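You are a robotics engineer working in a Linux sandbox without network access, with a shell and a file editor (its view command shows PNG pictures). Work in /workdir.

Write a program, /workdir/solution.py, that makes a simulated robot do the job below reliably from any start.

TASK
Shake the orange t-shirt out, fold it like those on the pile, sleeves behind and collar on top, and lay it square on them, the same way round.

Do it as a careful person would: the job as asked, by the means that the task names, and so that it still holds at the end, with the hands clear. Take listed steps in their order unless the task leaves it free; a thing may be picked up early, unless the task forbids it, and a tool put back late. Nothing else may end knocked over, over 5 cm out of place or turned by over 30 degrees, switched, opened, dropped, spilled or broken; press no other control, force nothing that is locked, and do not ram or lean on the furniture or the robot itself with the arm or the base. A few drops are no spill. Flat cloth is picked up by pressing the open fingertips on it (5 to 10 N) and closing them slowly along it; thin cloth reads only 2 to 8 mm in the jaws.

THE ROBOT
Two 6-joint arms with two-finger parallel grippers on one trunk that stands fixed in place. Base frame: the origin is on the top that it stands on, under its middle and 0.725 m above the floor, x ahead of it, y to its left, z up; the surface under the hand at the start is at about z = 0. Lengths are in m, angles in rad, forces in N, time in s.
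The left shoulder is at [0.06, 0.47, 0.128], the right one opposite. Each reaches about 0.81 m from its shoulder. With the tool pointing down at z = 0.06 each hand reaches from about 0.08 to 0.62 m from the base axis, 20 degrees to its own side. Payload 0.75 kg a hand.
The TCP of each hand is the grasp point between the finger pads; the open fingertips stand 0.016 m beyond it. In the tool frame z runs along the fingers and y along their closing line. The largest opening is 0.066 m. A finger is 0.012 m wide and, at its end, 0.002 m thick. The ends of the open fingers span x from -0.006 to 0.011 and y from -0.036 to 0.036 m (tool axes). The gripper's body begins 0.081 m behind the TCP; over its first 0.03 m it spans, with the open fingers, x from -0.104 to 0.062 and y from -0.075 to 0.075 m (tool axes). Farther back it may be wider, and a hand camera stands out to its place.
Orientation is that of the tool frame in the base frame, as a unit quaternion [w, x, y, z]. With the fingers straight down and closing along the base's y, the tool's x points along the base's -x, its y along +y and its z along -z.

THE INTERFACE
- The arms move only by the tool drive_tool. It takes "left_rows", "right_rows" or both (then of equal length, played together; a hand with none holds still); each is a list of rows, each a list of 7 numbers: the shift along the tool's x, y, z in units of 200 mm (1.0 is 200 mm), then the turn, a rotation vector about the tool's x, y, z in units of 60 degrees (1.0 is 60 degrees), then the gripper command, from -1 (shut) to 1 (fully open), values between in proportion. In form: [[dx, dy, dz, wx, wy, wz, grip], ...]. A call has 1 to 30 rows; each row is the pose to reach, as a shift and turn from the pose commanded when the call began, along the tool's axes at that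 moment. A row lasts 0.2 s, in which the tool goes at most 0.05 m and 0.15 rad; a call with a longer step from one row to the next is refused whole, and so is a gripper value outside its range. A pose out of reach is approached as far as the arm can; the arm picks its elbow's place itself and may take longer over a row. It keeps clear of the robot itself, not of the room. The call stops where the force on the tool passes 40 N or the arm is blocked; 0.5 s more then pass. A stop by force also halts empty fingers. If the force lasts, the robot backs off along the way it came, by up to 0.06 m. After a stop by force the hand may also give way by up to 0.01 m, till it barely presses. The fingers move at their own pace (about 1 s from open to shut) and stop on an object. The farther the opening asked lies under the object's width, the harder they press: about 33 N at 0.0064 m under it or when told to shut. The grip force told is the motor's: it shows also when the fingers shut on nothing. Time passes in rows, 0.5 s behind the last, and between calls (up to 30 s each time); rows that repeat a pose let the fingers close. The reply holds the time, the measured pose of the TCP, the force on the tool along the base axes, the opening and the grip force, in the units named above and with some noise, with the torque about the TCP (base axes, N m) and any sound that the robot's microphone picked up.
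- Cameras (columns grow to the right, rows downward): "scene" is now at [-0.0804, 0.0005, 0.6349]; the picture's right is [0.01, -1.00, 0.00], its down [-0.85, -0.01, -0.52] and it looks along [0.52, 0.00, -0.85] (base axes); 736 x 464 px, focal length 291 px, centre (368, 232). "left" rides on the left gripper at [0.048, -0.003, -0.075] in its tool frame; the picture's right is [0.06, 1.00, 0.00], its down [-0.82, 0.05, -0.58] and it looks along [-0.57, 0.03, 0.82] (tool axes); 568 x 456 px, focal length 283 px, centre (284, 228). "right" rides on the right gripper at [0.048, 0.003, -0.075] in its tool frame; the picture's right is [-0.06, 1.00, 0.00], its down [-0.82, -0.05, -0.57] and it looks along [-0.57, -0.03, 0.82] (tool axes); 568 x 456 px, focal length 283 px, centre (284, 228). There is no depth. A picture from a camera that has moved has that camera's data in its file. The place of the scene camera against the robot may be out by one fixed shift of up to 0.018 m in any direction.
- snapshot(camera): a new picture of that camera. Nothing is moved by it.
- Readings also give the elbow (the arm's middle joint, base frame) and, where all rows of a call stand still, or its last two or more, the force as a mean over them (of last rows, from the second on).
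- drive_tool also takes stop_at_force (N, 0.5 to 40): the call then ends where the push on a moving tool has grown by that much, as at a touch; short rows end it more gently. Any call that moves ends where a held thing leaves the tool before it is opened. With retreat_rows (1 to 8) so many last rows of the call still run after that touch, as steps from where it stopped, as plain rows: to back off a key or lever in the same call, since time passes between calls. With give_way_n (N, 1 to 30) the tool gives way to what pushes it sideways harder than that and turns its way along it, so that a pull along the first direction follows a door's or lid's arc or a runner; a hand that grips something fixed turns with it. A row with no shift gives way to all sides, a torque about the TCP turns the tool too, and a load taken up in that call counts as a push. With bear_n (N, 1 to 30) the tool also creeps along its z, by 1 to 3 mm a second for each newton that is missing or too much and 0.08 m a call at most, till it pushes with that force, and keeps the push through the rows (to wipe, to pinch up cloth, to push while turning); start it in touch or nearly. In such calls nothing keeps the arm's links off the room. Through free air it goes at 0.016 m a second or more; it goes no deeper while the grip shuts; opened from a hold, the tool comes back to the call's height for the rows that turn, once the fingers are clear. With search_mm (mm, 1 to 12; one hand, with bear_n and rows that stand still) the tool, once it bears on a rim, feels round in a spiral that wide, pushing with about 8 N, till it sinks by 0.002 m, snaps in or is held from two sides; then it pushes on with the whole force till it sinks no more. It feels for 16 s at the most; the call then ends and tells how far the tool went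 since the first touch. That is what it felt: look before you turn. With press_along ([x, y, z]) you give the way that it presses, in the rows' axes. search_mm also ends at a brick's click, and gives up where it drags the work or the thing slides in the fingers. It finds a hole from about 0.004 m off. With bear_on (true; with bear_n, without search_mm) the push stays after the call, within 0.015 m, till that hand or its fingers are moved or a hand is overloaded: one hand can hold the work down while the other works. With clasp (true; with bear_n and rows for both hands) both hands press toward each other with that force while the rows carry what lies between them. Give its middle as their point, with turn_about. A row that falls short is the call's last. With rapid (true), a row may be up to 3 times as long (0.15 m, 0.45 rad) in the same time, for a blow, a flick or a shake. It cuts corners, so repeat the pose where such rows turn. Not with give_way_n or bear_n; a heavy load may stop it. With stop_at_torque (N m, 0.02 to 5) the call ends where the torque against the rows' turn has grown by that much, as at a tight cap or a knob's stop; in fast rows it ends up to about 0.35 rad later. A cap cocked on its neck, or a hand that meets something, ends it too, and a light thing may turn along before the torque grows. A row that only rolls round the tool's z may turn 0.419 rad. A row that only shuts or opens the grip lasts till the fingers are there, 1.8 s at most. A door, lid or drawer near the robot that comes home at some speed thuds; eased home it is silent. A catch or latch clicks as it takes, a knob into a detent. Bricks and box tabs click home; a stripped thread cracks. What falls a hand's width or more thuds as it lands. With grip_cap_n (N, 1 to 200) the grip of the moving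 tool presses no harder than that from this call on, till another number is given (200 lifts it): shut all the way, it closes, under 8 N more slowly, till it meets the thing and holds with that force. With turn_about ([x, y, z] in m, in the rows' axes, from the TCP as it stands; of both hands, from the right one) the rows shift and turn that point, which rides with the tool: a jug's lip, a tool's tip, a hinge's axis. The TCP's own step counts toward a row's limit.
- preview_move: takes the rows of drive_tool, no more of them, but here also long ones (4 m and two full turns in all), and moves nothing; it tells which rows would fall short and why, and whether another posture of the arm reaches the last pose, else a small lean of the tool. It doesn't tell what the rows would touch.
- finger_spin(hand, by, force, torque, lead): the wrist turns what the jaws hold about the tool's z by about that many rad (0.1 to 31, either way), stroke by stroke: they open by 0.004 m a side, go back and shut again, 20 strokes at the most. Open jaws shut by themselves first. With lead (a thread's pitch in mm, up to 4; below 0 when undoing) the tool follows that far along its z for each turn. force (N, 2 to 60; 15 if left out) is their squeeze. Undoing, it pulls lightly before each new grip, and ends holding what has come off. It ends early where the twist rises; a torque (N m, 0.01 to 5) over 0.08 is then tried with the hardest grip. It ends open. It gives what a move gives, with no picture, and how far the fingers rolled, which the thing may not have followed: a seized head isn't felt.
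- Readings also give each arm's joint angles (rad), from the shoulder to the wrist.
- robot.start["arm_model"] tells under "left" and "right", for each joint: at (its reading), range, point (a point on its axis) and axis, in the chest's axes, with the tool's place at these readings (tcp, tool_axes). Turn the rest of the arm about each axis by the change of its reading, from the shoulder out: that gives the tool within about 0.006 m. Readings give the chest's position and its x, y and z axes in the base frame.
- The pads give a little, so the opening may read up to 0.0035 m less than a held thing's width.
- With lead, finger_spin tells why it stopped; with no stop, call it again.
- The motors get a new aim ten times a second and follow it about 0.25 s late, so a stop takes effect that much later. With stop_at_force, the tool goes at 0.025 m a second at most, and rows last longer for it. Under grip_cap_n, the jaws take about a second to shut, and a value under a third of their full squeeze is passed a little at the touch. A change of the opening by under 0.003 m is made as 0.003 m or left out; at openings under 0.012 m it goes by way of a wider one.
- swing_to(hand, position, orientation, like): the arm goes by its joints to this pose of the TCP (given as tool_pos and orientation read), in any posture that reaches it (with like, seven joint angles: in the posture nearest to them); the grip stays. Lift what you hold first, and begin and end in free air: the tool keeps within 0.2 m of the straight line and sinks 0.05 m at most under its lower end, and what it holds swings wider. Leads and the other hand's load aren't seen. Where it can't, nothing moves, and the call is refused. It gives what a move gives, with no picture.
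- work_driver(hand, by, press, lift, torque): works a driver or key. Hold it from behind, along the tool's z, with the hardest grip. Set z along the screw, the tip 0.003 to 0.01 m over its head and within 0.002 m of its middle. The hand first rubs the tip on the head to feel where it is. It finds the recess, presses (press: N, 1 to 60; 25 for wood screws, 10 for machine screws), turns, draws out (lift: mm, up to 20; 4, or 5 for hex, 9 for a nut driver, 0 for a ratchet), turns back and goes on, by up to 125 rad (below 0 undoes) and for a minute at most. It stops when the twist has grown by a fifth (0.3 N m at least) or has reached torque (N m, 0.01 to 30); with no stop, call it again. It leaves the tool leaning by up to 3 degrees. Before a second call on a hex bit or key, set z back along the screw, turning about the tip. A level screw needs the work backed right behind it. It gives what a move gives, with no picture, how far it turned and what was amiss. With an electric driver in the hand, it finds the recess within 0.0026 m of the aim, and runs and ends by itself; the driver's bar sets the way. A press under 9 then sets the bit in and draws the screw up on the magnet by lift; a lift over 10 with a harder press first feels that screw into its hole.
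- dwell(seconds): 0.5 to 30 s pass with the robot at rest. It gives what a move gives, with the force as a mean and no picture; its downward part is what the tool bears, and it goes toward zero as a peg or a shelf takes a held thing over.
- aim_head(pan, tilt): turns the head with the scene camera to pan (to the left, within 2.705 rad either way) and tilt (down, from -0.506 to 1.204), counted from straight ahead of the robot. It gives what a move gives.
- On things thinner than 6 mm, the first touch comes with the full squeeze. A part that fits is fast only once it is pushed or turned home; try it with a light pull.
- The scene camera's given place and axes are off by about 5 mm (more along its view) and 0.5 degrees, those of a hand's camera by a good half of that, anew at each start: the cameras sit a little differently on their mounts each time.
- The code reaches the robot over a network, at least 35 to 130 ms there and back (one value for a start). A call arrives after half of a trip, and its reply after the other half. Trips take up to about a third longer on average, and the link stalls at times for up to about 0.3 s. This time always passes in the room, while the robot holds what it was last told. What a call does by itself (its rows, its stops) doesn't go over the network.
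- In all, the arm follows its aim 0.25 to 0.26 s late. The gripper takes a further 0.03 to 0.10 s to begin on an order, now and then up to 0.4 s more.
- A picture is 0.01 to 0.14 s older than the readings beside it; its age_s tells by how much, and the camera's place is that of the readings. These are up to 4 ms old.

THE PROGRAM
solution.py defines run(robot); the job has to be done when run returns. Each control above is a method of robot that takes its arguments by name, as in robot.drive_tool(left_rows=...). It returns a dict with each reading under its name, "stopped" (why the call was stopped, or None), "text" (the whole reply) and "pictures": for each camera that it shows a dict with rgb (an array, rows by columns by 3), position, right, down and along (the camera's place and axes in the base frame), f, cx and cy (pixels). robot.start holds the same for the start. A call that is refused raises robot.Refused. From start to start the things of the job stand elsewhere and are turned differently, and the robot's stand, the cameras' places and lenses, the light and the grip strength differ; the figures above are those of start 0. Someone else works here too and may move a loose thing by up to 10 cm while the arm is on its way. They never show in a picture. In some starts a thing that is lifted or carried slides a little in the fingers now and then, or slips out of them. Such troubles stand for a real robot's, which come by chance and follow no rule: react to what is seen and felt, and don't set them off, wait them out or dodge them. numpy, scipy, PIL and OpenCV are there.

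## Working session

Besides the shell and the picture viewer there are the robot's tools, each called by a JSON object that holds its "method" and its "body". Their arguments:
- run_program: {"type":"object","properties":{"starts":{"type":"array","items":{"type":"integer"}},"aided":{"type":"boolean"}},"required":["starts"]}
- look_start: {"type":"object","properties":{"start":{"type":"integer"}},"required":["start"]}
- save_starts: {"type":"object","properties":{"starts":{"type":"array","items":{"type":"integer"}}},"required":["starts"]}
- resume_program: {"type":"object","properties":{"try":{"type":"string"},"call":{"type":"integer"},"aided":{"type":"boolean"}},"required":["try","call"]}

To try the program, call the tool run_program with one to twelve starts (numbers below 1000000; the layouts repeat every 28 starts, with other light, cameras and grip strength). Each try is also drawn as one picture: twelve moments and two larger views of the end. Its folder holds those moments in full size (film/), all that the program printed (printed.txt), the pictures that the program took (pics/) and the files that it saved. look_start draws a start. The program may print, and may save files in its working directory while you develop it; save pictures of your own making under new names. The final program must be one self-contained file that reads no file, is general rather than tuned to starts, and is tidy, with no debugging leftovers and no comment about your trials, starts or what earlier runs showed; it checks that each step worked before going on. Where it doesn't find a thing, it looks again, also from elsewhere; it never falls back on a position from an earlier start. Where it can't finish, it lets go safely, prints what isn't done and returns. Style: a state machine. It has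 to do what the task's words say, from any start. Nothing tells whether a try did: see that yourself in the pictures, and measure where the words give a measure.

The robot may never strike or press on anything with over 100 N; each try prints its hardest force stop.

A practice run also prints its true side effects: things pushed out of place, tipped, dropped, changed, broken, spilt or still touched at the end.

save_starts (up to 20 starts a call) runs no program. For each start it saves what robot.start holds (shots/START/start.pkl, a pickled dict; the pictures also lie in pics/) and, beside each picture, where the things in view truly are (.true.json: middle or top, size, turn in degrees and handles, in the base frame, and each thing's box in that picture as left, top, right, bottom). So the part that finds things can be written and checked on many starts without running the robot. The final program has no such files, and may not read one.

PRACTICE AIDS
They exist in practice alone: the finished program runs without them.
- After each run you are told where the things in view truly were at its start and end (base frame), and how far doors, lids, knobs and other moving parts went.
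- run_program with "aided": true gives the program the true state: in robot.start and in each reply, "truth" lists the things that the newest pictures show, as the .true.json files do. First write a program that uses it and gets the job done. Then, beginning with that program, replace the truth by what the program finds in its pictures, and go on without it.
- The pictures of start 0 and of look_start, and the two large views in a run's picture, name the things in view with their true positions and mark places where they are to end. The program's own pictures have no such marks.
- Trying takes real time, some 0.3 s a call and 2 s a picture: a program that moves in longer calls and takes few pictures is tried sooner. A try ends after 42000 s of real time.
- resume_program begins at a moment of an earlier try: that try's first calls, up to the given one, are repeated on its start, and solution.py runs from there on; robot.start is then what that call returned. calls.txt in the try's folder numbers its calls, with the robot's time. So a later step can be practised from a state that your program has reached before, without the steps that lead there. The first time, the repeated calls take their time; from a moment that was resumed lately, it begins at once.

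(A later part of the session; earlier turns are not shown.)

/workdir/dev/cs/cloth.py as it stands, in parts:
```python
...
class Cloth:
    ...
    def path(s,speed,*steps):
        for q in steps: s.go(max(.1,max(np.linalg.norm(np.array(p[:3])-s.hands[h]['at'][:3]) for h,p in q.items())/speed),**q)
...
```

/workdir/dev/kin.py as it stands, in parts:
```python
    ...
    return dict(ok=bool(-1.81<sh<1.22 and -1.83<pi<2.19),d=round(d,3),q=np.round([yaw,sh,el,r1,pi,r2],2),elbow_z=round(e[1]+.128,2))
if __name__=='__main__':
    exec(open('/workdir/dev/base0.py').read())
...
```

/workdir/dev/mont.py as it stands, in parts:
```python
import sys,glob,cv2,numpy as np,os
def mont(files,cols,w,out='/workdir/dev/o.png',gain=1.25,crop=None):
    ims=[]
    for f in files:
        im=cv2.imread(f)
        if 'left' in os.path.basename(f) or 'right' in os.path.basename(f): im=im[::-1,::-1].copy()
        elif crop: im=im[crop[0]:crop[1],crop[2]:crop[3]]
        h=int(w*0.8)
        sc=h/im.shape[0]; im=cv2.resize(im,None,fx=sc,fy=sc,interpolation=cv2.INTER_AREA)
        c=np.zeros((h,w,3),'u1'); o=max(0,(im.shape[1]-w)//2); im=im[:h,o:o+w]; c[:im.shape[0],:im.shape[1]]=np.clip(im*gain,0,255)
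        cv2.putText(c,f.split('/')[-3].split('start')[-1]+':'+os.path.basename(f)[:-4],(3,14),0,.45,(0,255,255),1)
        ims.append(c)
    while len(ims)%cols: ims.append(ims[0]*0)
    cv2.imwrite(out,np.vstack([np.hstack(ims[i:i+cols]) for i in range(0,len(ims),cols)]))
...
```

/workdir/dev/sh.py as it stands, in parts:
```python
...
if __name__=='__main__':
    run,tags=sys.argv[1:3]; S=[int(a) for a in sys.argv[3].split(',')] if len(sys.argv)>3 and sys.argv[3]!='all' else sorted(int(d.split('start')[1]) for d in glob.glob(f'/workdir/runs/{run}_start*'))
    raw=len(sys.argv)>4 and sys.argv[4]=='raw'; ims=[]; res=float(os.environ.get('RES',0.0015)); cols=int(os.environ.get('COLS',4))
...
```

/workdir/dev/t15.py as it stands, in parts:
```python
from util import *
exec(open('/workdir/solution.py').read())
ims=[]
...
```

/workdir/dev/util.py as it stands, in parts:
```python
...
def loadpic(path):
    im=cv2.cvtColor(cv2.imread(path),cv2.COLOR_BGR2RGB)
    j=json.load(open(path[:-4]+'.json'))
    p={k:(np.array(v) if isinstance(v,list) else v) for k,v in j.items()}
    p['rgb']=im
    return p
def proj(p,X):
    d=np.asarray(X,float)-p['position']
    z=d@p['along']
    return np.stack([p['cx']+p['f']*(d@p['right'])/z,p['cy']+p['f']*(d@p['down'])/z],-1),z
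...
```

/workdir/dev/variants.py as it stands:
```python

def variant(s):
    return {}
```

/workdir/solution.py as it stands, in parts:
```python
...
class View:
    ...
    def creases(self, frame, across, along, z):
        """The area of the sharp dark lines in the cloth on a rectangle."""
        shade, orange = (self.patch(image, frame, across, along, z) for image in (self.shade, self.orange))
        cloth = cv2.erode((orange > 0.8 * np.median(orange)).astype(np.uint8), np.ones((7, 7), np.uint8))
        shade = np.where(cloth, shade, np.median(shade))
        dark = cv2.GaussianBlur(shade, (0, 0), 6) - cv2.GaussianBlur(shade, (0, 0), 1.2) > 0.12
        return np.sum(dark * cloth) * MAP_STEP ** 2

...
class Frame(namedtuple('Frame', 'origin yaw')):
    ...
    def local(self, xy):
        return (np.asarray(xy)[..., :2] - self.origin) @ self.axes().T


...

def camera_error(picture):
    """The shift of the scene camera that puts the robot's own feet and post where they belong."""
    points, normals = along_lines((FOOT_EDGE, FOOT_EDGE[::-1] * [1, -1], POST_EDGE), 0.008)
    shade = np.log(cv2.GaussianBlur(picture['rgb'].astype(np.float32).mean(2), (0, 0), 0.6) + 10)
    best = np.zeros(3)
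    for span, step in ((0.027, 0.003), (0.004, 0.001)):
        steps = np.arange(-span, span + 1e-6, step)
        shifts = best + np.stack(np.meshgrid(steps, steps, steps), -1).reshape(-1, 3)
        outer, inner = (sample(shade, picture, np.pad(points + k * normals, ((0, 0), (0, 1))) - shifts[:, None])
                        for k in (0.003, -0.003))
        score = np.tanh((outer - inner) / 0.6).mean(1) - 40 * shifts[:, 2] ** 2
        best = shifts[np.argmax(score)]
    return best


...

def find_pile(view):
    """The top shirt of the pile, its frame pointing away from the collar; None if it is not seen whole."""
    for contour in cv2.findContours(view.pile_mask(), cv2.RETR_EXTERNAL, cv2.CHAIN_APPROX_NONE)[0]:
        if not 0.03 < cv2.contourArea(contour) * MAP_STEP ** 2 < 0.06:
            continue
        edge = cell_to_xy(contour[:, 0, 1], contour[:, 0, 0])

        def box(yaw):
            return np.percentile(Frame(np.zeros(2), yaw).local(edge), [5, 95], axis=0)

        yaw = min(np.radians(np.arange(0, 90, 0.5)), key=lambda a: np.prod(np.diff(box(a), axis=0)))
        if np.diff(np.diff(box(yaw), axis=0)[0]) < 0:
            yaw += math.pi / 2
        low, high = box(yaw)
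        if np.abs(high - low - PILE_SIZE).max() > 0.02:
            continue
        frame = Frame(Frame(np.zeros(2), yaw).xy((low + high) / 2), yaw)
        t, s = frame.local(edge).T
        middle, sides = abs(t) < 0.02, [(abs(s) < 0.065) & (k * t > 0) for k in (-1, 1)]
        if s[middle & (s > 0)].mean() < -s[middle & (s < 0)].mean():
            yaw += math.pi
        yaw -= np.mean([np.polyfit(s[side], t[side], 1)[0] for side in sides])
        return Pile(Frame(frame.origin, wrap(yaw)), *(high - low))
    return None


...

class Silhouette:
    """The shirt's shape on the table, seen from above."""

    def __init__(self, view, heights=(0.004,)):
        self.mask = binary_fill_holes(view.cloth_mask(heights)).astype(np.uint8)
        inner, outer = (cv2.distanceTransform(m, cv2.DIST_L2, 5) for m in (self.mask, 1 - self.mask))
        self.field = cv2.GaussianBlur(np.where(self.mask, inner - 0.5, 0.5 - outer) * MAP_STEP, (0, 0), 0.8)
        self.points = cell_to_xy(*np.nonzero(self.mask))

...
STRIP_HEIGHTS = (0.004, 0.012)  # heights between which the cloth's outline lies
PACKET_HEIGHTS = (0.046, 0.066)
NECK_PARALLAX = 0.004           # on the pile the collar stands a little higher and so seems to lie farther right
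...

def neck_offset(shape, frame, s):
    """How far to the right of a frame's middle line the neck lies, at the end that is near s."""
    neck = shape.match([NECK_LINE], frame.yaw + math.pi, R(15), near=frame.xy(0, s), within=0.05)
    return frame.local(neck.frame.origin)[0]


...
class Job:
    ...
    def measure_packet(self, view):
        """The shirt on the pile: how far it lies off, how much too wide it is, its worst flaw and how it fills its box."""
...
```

View /workdir/runs/023_start112/film.png

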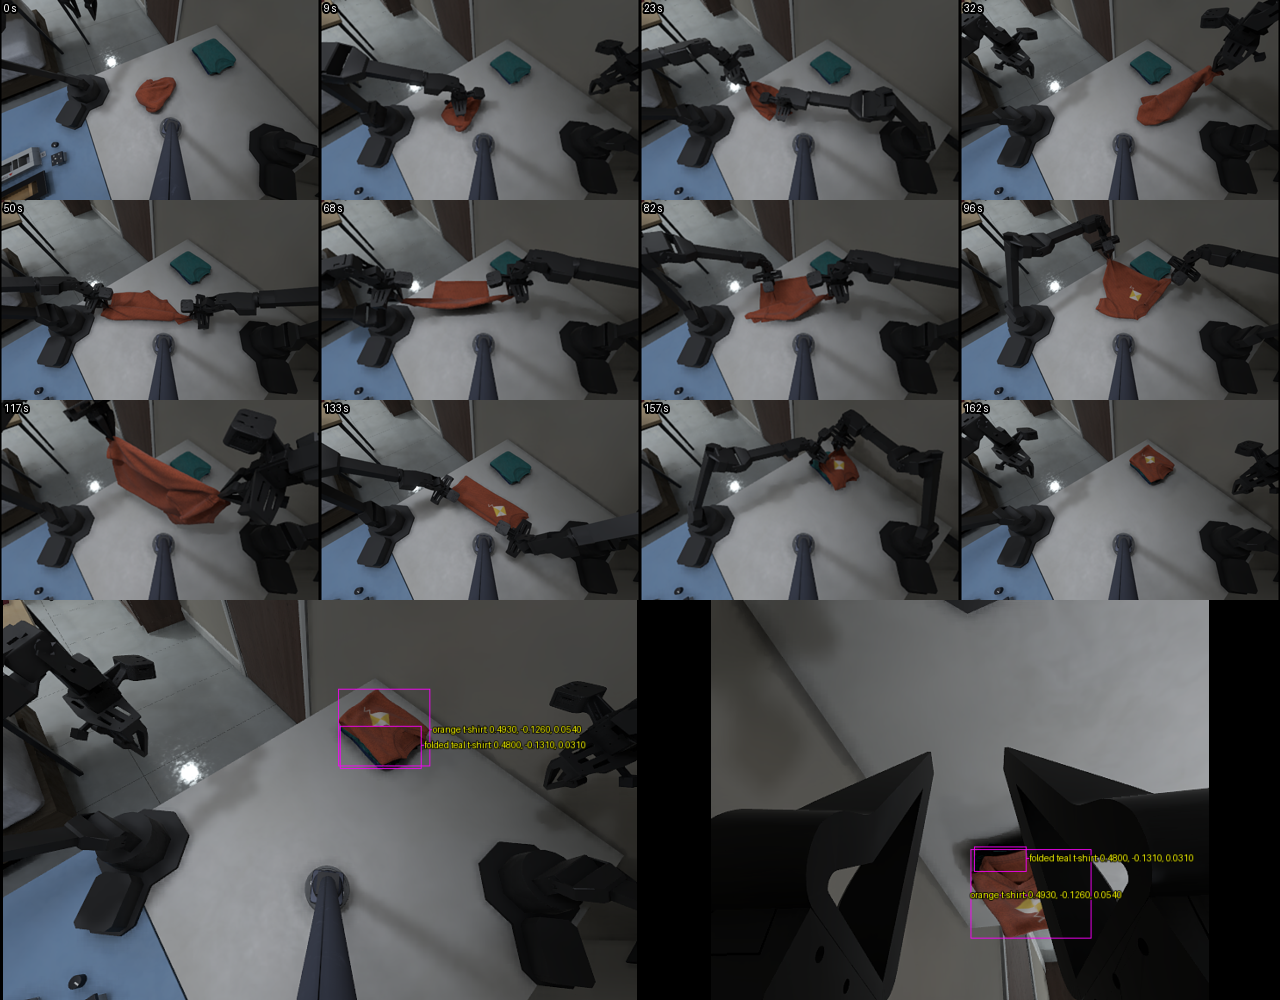

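```bash
cd /workdir/dev; cat > judge.py <<'EOF'
"""judge.py run : end pictures rectified in the pile's frame, with the program's own measures"""
import sys,glob,math,re,os,numpy as np,cv2
from util import loadpic
S={}; exec(open(os.environ.get('SOL','/workdir/solution.py')).read(),S)
def rect(p,c,yaw,z,box,res):
    A=np.array([[math.sin(yaw),-math.cos(yaw)],[math.cos(yaw),math.sin(yaw)]])
    P=np.stack(np.meshgrid(np.arange(*box[0],res),np.arange(*box[1],res)[::-1]),-1)@A+c; P=np.dstack([P,np.full(P.shape[:2],z)])
    d=P-p['position']; zz=d@p['along']; u=p['cx']-.5+p['f']*(d@p['right'])/zz; v=p['cy']-.5+p['f']*(d@p['down'])/zz
    im=cv2.remap(cv2.cvtColor(p['rgb'],cv2.COLOR_RGB2BGR),u.astype('f4'),v.astype('f4'),cv2.INTER_CUBIC); return np.clip(im*(215/np.percentile(im,85)),0,255).astype('u1'),A
def grid(ims,cols,out='/workdir/dev/o.png'):
    ims=list(ims)
    while len(ims)%cols: ims.append(ims[0]*0)
    cv2.imwrite(out,np.vstack([np.hstack(ims[i:i+cols]) for i in range(0,len(ims),cols)]))
def scenes(run,s):
    fs=sorted(glob.glob(f'/workdir/runs/{run}_start{s}/pics/*_scene.png'))
    shift=S['camera_error'](loadpic(fs[2]))
    def load(f):
        p=loadpic(f); p['position']=p['position']+shift; return p
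    return fs,load
def starts(run): return sorted(int(d.split('start')[1]) for d in glob.glob(f'/workdir/runs/{run}_start*'))
if __name__=='__main__':
    run=sys.argv[1]; ims=[]
    for s in ([int(a) for a in sys.argv[2].split(',')] if len(sys.argv)>2 else starts(run)):
        fs,load=scenes(run,s)
        pile=None
        for f in fs[::-1][1:]:
            pile=S['find_pile'](S['View'](load(f)))
            if pile: break
        p=load(fs[-1]); v=S['View'](p)
        j=S['Job'].__new__(S['Job']); j.pile=pile
        try:
            k=j.measure_packet(v); cr=v.creases(pile.frame,(-0.085,0.085),(-0.06,0.1),0.062)
            sh=S['Silhouette'](v,S['PACKET_HEIGHTS']); box=np.percentile(pile.frame.local(sh.points),[.1,99.9],axis=0)
            print(s,'pile',pile.frame.origin.round(3),round(math.degrees(pile.frame.yaw),1),round(pile.width,3),round(pile.length,3),'box',(box.T*1000).round().astype(int).tolist(),'neck %.0f'%(1000*(S['neck_offset'](sh,pile.frame,-pile.length/2)-.004)),'flaw %.4f fill %.3f crease %.1f'%(k.flaw,k.fill,cr*1e4))
        except S['Trouble'] as e: print(s,'trouble',e)
        res=float(os.environ.get('RES',.001)); box=((-.16,.16),(-.16,.17))
        im,A=rect(p,pile.frame.origin,pile.frame.yaw,.056,box,res); q=lambda t,s_:(int((t-box[0][0])/res),int((box[1][1]-s_)/res))
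        cv2.rectangle(im,q(-.0945,.1145),q(.0945,-.1145),(255,255,0),1); cv2.putText(im,f'{s}',(10,22),0,.6,(255,0,255),2)
        ims.append(im)
    grid(ims,int(os.environ.get('COLS',4)))
EOF
python judge.py 023
python - <<'EOF'
import numpy as np,math
D={112:([0.48,-0.131],[0.493,-0.126],[[0.486,-0.212,0.05],[0.413,-0.168,0.048],[0.456,-0.197,0.058],[0.463,-0.179,0.051]],[0.418,-0.22]),
113:([0.48,-0.06],[0.483,-0.054],[[0.435,-0.144,0.047],[0.387,-0.075,0.05],[0.475,-0.134,0.063],[0.444,-0.039,0.061]],[0.413,-0.138]),
114:([0.48,-0.131],[0.481,-0.123],[[0.463,-0.209,0.051],[0.381,-0.15,0.048],[0.465,-0.191,0.07],[0.439,-0.155,0.047]],[0.414,-0.208]),
115:([0.48,-0.131],[0.484,-0.119],[[0.44,-0.215,0.046],[0.418,-0.141,0.052],[0.432,-0.183,0.047],[0.447,-0.143,0.057]],[0.428,-0.218]),
116:([0.48,-0.131],[0.49,-0.118],[[0.471,-0.21,0.046],[0.418,-0.132,0.046],[0.458,-0.191,0.057],[0.462,-0.131,0.051]],[0.424,-0.211]),
117:([0.48,-0.06],[0.49,-0.056],[[0.462,-0.148,0.052],[0.42,-0.1,0.054],[0.476,-0.132,0.063],[0.431,-0.089,0.06]],[0.406,-0.128]),
119:([0.48,-0.06],[0.476,-0.051],[[0.435,-0.152,0.048],[0.38,-0.092,0.048],[0.472,-0.125,0.064],[0.446,-0.066,0.057]],[0.411,-0.14]),
120:([0.48,-0.131],[0.489,-0.123],[[0.458,-0.208,0.046],[0.42,-0.156,0.056],[0.5,-0.185,0.065],[0.448,-0.14,0.064]],[0.407,-0.201]),
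121:([0.48,-0.131],[0.491,-0.127],[[0.45,-0.216,0.048],[0.416,-0.146,0.074],[0.464,-0.176,0.065],[0.447,-0.156,0.049]],[0.423,-0.201]),
122:([0.48,-0.06],[0.493,-0.059],[[0.468,-0.149,0.046],[0.417,-0.103,0.052],[0.446,-0.114,0.063],[0.479,-0.1,0.049]],[0.403,-0.136]),
123:([0.48,-0.06],[0.488,-0.047],[[0.448,-0.143,0.046],[0.391,-0.072,0.047],[0.431,-0.109,0.046],[0.463,-0.083,0.047]],[0.42,-0.138])}
a=math.radians(46); A=np.array([[math.sin(a),-math.cos(a)],[math.cos(a),math.sin(a)]])
for s,(c,m,cs,n) in D.items():
    L=lambda p:np.round(1000*np.append(A@(np.array(p[:2])-c),p[2:])).astype(int).tolist()
    print(s,'mid',L(m),'BACD',[L(p) for p in cs],'neck',L(n))
EOF
```

```text
112 pile [ 0.484 -0.13 ] 44.9 0.195 0.218 box [[-94, 99], [-115, 130]] neck 15 flaw 0.0148 fill 0.896 crease 1.4
113 pile [ 0.479 -0.063] 44.4 0.191 0.217 box [[-106, 92], [-110, 113]] neck 4 flaw 0.0111 fill 0.914 crease 0.6
114 pile [ 0.478 -0.132] 44.6 0.192 0.215 box [[-97, 108], [-112, 114]] neck 5 flaw 0.0129 fill 0.890 crease 1.1
115 pile [ 0.484 -0.129] 45.1 0.196 0.219 box [[-97, 100], [-112, 117]] neck 23 flaw 0.0215 fill 0.895 crease 2.5
116 pile [ 0.486 -0.127] 45.3 0.195 0.218 box [[-99, 100], [-109, 124]] neck 11 flaw 0.0104 fill 0.912 crease 1.3
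117 pile [ 0.484 -0.062] 44.2 0.195 0.219 box [[-99, 113], [-111, 120]] neck -4 flaw 0.0167 fill 0.809 crease 3.7
118 trouble the front is not on top
119 pile [ 0.482 -0.06 ] 44.5 0.192 0.218 box [[-101, 95], [-113, 115]] neck 10 flaw 0.0135 fill 0.889 crease 1.0
120 pile [ 0.481 -0.125] 45.6 0.195 0.216 box [[-79, 101], [-109, 117]] neck 4 flaw 0.0181 fill 0.910 crease 3.8
121 pile [ 0.483 -0.13 ] 44.5 0.194 0.218 box [[-81, 109], [-98, 117]] neck 10 flaw 0.0164 fill 0.799 crease 1.2
122 pile [ 0.482 -0.06 ] 44.6 0.191 0.219 box [[-111, 106], [-114, 120]] neck -4 flaw 0.0263 fill 0.834 crease 0.5
123 pile [ 0.484 -0.056] 45.4 0.192 0.218 box [[-114, 93], [-106, 124]] neck 12 flaw 0.0224 fill 0.883 crease 0.2
112 mid [6, 13] BACD [[61, -54, 50], [-22, -73, 48], [29, -64, 58], [21, -46, 51]] neck [17, -107]
113 mid [-2, 6] BACD [[26, -92, 47], [-56, -75, 50], [48, -57, 63], [-40, -10, 61]] neck [6, -103]
114 mid [-5, 6] BACD [[42, -68, 51], [-58, -82, 48], [31, -54, 70], [-13, -46, 47]] neck [6, -101]
115 mid [-5, 11] BACD [[30, -88, 46], [-38, -50, 52], [2, -71, 47], [-15, -32, 57]] neck [23, -99]
116 mid [-2, 16] BACD [[48, -63, 46], [-44, -44, 46], [26, -58, 57], [-13, -13, 51]] neck [15, -96]
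117 mid [4, 10] BACD [[48, -76, 52], [-15, -70, 54], [47, -55, 63], [-15, -55, 60]] neck [-6, -100]
119 mid [-9, 4] BACD [[32, -97, 48], [-50, -92, 48], [39, -52, 64], [-20, -28, 57]] neck [6, -105]
120 mid [1, 12] BACD [[38, -71, 46], [-26, -60, 56], [52, -25, 65], [-17, -29, 64]] neck [-4, -101]
121 mid [5, 11] BACD [[37, -82, 48], [-36, -55, 74], [20, -43, 65], [-6, -41, 49]] neck [8, -90]
122 mid [9, 10] BACD [[53, -72, 46], [-15, -75, 52], [13, -62, 63], [27, -29, 49]] neck [-3, -108]
123 mid [-3, 15] BACD [[35, -82, 46], [-56, -70, 47], [-1, -69, 46], [4, -28, 47]] neck [11, -98]
```

View /workdir/dev/o.png

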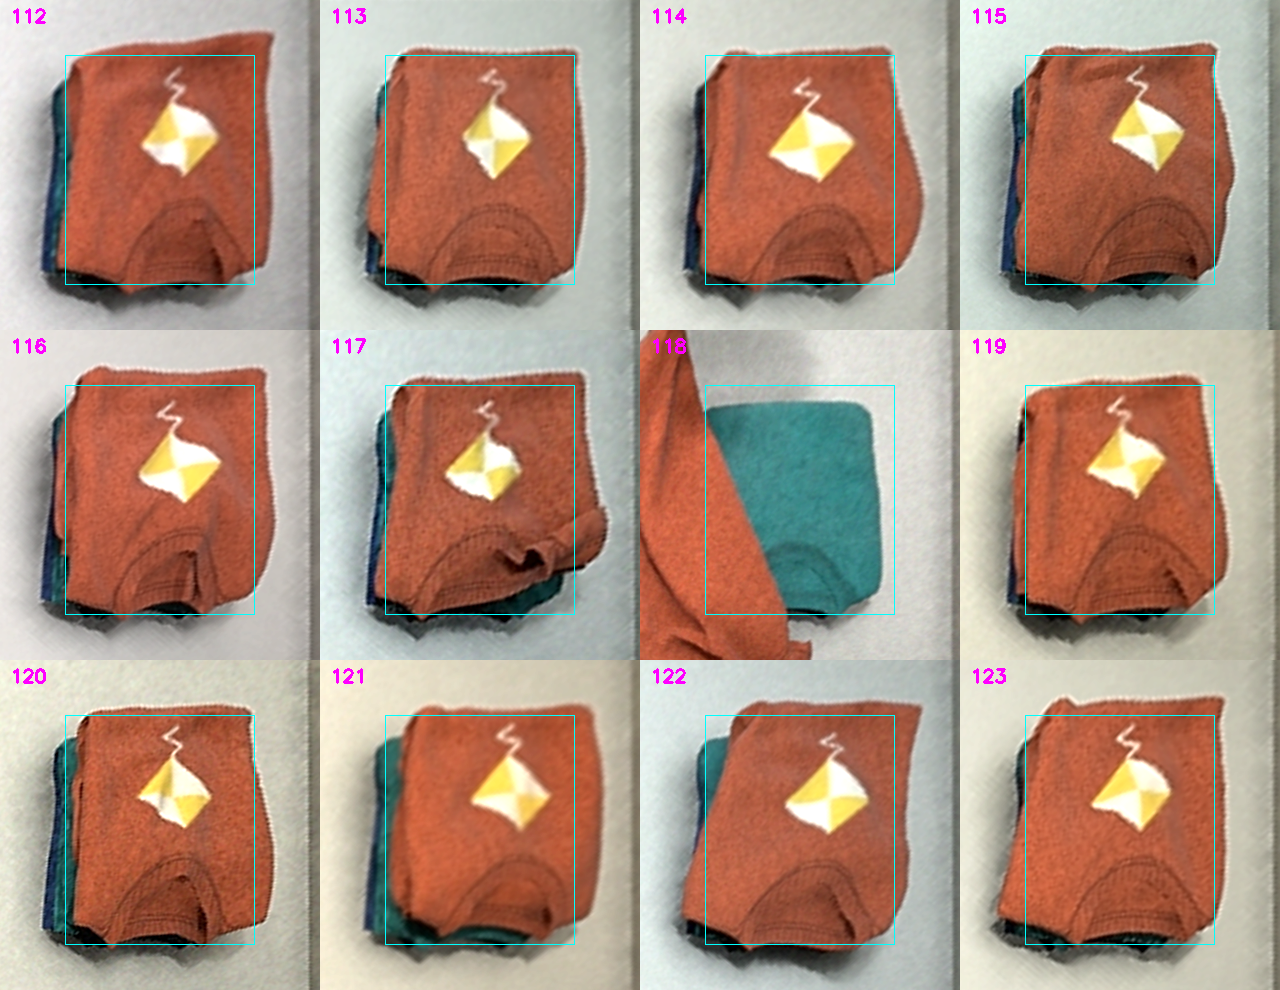

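```bash
cd /workdir; head -c 3000 runs/023_start118/calls.txt; echo; cat runs/023_start118/pics/012_scene.json; ls runs/023_start118/pics | grep png | tr '\n' ' '; cat dev/build.sh dev/final.sh; grep -n "#dev" dev/*.py | grep -E "^dev/(head|lib|see|fitting|job)\.py" | cut -c1-220; cat dev/harness.py
```

```text
1 1.4 s aim_head
2 1.5 s snapshot
3 1.7 s snapshot
4 3.4 s drive_tool
5 4.5 s drive_tool
6 10.1 s drive_tool
7 12.9 s drive_tool
8 15.1 s drive_tool
9 15.3 s snapshot
10 17.7 s drive_tool
11 17.8 s snapshot
12 20.1 s drive_tool
13 21.1 s drive_tool
14 24.3 s drive_tool
15 27.1 s drive_tool
16 29.6 s drive_tool
17 29.8 s snapshot
18 32.9 s drive_tool
19 33.0 s snapshot
20 35.0 s drive_tool
21 36.1 s drive_tool
22 39.4 s drive_tool
23 41.4 s drive_tool
24 43.4 s drive_tool
25 46.4 s drive_tool
26 46.6 s snapshot
27 49.7 s drive_tool
28 49.8 s snapshot
29 51.7 s drive_tool
30 52.8 s drive_tool
31 61.2 s drive_tool
32 63.4 s drive_tool
33 65.4 s drive_tool
34 67.8 s drive_tool
35 69.5 s drive_tool
36 69.6 s snapshot
37 71.8 s drive_tool
38 72.8 s drive_tool
39 73.0 s snapshot
40 74.0 s drive_tool
41 82.1 s drive_tool
42 84.4 s drive_tool
43 87.5 s drive_tool
44 89.0 s drive_tool
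45 91.2 s drive_tool
46 92.4 s drive_tool
47 95.3 s drive_tool
48 95.5 s snapshot
49 99.1 s drive_tool
50 99.2 s snapshot
51 101.0 s drive_tool
52 102.1 s drive_tool
53 102.2 s snapshot
54 103.1 s drive_tool
55 111.4 s drive_tool
56 113.7 s drive_tool
57 116.7 s drive_tool
58 118.0 s drive_tool
59 120.4 s drive_tool
60 122.7 s drive_tool
61 122.8 s snapshot
62 126.1 s drive_tool
63 126.2 s snapshot
64 128.7 s drive_tool
65 129.8 s drive_tool
66 138.2 s drive_tool
67 140.1 s drive_tool
68 142.1 s drive_tool
69 143.3 s drive_tool
70 144.7 s drive_tool
71 146.2 s drive_tool
72 147.4 s drive_tool
73 147.6 s snapshot
74 151.2 s drive_tool
75 151.3 s snapshot
76 153.1 s drive_tool
77 153.3 s snapshot
78 154.9 s drive_tool
79 156.6 s drive_tool
80 162.2 s drive_tool
81 165.0 s drive_tool
82 167.2 s drive_tool
83 167.3 s snapshot
84 169.8 s drive_tool
85 169.9 s snapshot
86 171.9 s drive_tool
87 172.9 s drive_tool
88 176.4 s drive_tool
89 179.2 s drive_tool
90 181.8 s drive_tool
91 181.9 s snapshot
92 184.8 s drive_tool
93 184.9 s snapshot
94 187.1 s drive_tool
95 188.2 s drive_tool
96 191.8 s drive_tool
97 193.7 s drive_tool
98 195.7 s drive_tool
99 198.5 s drive_tool
100 198.7 s snapshot
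101 201.8 s drive_tool
102 201.9 s snapshot
103 203.8 s drive_tool
104 204.9 s drive_tool
105 212.8 s drive_tool
106 214.8 s drive_tool
107 216.9 s drive_tool
108 219.4 s drive_tool
109 221.2 s drive_tool
110 221.3 s snapshot
111 223.3 s drive_tool
112 225.8 s drive_tool
113 228.2 s drive_tool
114 228.3 s snapshot
115 231.0 s drive_tool
116 231.1 s snapshot
117 233.1 s drive_tool
118 234.1 s drive_tool
119 242.6 s drive_tool
120 245.4 s drive_tool
121 247.9 s drive_tool
122 248.0 s snapshot
123 250.9 s drive_tool
124 251.1 s snapshot
125 253.2 s drive_tool
126 254.2 s drive_tool
127 257.9 s drive_tool
128 261.1 s drive_tool
129 263.6 s drive_tool
130 263.8 s snapshot
131 266.6 s drive_tool
132 266.8 s snapshot
133 268.8 s drive_tool
134 269.8 s drive_tool
135 273.0 s drive_tool
136 274.9 s drive_tool
137 276.9 s drive_tool
138 279.8 s drive_tool
139 279.9 s snapshot
140 283.1 s drive_tool
141 283.2
000_left.png 000_right.png 000_scene.png 002_scene.png 003_scene.png 011_scene.png 013_scene.png 021_scene.png 023_scene.png 032_scene.png 034_scene.png 044_scene.png 047_left.png 059_scene.png 061_scene.png 064_right.png 074_scene.png 076_scene.png 088_scene.png 090_scene.png 092_scene.png 099_scene.png 101_scene.png 108_scene.png 110_scene.png 118_scene.png 120_scene.png 129_scene.png 133_scene.png 135_scene.png 142_scene.png 144_scene.png 150_scene.png 152_scene.png 159_scene.png 161_scene.png 169_scene.png 172_left.png 182_scene.png 189_scene.png 191_scene.png 194_right.png 199_scene.png 201_scene.png 207_scene.png 209_scene.png 216_scene.png 218_scene.png 224_scene.png 226_scene.png 232_scene.png 234_scene.png 241_scene.png 243_scene.png 251_scene.png 254_left.png 263_scene.png 265_scene.png 268_right.png 273_scene.png 275_scene.png 281_scene.png 283_scene.png 290_scene.png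 292_scene.png 300_scene.png 303_left.png 312_scene.png 314_scene.png 317_right.png 322_scene.png 324_scene.png 330_scene.png 332_scene.png 339_scene.png 341_scene.png 347_scene.png 349_scene.png 355_scene.png 357_scene.png 364_scene.png 366_scene.png 374_scene.png 377_left.png 386_scene.png 388_scene.png 391_right.png cd /workdir/dev; cat lib.py see.py fitting.py harness.py ids.py variants.py job.py > ../solution.py
cd /workdir/dev; cat head.py lib.py see.py fitting.py job.py | grep -v '#dev$' | python3 -c "
import sys,re; s=sys.stdin.read(); s=re.sub(r'\n{4,}','\n\n\n',s); open('../solution.py','w').write(s)"
dev/fitting.py:102:    log('SIGHT', 1e3 * q[:3], np.degrees(q[3:]), len(rays), fitting)  #dev
dev/job.py:55:    log('YOKE', sleeve.quality, collar.quality, math.degrees(sleeve.frame.yaw), sleeve.frame.local(collar.frame.origin))  #dev
dev/job.py:90:        log('STATE', state.__name__)  #dev
dev/job.py:95:            log('TROUBLE', trouble); self.peek('trouble')  #dev
dev/job.py:117:        log('AGAIN', why)  #dev
dev/job.py:126:            log('CAM', self.camera_shift)  #dev
dev/job.py:172:        log('PACKET', np.array([left, right, near, far]), 'neck', neck, 'flaw', flaw, 'fill', fill, np.sum(astray))  #dev
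dev/job.py:194:            log('PINCH', hand, pose.p, arms.measured(hand).p, arms.width(hand))  #dev
dev/job.py:201:                    log('PINCH again', hand, pose.p, arms.measured(hand).p, arms.width(hand))  #dev
dev/job.py:229:        log('PILE', self.pile.frame.origin, math.degrees(self.pile.frame.yaw))  #dev
dev/job.py:257:        log('LENGTH', length)  #dev
dev/job.py:272:        self.peek('hang2')  #dev
dev/job.py:280:        log('SPREAD', left, right)  #dev
dev/job.py:309:        self.peek('hemheld')  #dev
dev/job.py:317:        log('HEM', quality, math.degrees(corner.yaw), corner.xy(CORNER_LINE[1]))  #dev
dev/job.py:334:        self.peek('hangA')  #dev
dev/job.py:350:        log('SHOULDER', 1.0, math.degrees(yoke.yaw), yoke.origin)  #dev
dev/job.py:356:            log('AGAIN back up')  #dev
dev/job.py:381:        log('HELD', widths, excess, 1e4 * creases, self.turn_heights)  #dev
dev/job.py:397:        log('STRIP', strip.frame.origin, math.degrees(strip.frame.yaw), *strip[1:], 'neck', neck, 'creases', 1e4 * creases)  #dev
dev/job.py:405:        log('AGAIN corner')  #dev
dev/job.py:419:                log('THIN', missed)  #dev
dev/job.py:428:        self.peek('hangP')  #dev
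dev/job.py:440:            log('AT', *(np.append(self.aim.local(q.p + TIP * q.rotation().apply(UP)), (q.p + TIP * q.rotation().apply(UP))[2]) for q in map(arms.measured, HANDS)), self.span)  #dev
dev/job.py:441:            if z > 0.25 and not self.repeats: self.peek('ready')  #dev
dev/job.py:483:    def peek(self, tag): log('TAG', tag); self.robot.snapshot(camera='scene')  #dev
dev/job.py:487:    robot = dev_start(robot)  #dev
dev/job.py:489:    robot.arms = job.arms  #dev
dev/lib.py:217:            log('GAPS', np.array(gaps))  #dev

import pickle as _pk, time as _t
_LOG=open('log.txt','w'); V={}; CUR={'state':'','tag':None,'k':0}
def log(*a):
    if a[0]=='STATE': CUR.update(state=a[1],k=0)
    if a[0]=='TAG': CUR['tag']=a[1]; return
    print(*[np.round(x,3) if isinstance(x,(np.ndarray,float,np.floating)) else x for x in a],file=_LOG); _LOG.flush()
class Spy:
    def __init__(s,robot):
        s.r=robot; s.start=robot.start; s.Refused=robot.Refused; s.n=0; s.rec=[]; s.truth=robot.start.get('truth'); s.arms=None; s.t0=_t.time()
    def shirt(s):
        T=[x for x in (s.truth or []) if 'orange' in x['name']]
        return T[0] if T else None
    def __getattr__(s,name):
        def f(**kw):
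            if name=='snapshot':
                tag=CUR['tag']; CUR['tag']=None
                if not tag: tag=CUR['state']+(str(CUR['k']) if CUR['k'] else ''); CUR['k']+=1
                CUR['last']=tag; log('LOOK',tag)
            cmd={h:(q.p.copy(),q.rotation().as_quat()) for h,q in s.arms.pose.items()} if s.arms else None
            rep=getattr(s.r,name)(**kw); s.n+=1
            if rep.get('truth'): s.truth=rep['truth']
            s.rec.append((name,kw,cmd,{k:v for k,v in rep.items() if k not in('pictures','text')}))
            if name=='snapshot':
                _pk.dump(s.rec,open('rec.pkl','wb')); T=s.shirt()
                log(f'  #{s.n} snap',kw['camera'],*([T['own_corners'],T['neck'],T['lies_open']] if T else []))
            elif name=='drive_tool':
                hs=[h for h in HANDS if h+'_rows' in kw]
                log(f'  #{s.n} t={rep["clock"]} ({_t.time()-s.t0:.0f}s) n={len(kw[hs[0]+"_rows"])}',*[k for k in kw if 'rows' not in k and k!='press_along'],*[f'| {h[0]} {np.round(rep[h+"_tool_pos"],3).tolist()} F{rep[h+"_force"]} w{rep[h+"_width"]}' for h in hs],rep['stopped'] or '')
            return rep
        return f
def dev_start(robot):
    V.clear(); V.update(variant(start_id(robot))); log('VARIANT',V); globals().update({k:v for k,v in V.items() if k.isupper()})
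    return Spy(robot)cat: runs/023_start118/pics/012_scene.json: No such file or directory
```

```bash
cd /workdir/dev; cat > cs2.py <<'EOF'
"""cs2.py run start [from to] : contact sheet of scene pictures (top view)"""
import sys,os,cv2,numpy as np
from judge import *
run,s=sys.argv[1],int(sys.argv[2]); lo,hi=(int(sys.argv[3]),int(sys.argv[4])) if len(sys.argv)>4 else (0,9999)
fs,load=scenes(run,s); ims=[]
for f in fs:
    n=int(os.path.basename(f)[:3])
    if not lo<=n<=hi: continue
    im=cv2.imread(f)[20:330,150:560]; im=np.clip(im*(200/np.percentile(im,90)),0,255).astype('u1')
    k=float(os.environ.get('K',.62)); im=cv2.resize(im,None,fx=k,fy=k,interpolation=cv2.INTER_AREA)
    cv2.putText(im,str(n),(4,16),0,.55,(255,0,255),2); ims.append(im)
grid(ims,int(os.environ.get('COLS',6)))
EOF
python cs2.py 023 118 0 200; cp o.png o1.png; python cs2.py 023 118 201 400; cp o.png o2.png
```

```text
(no output)
```

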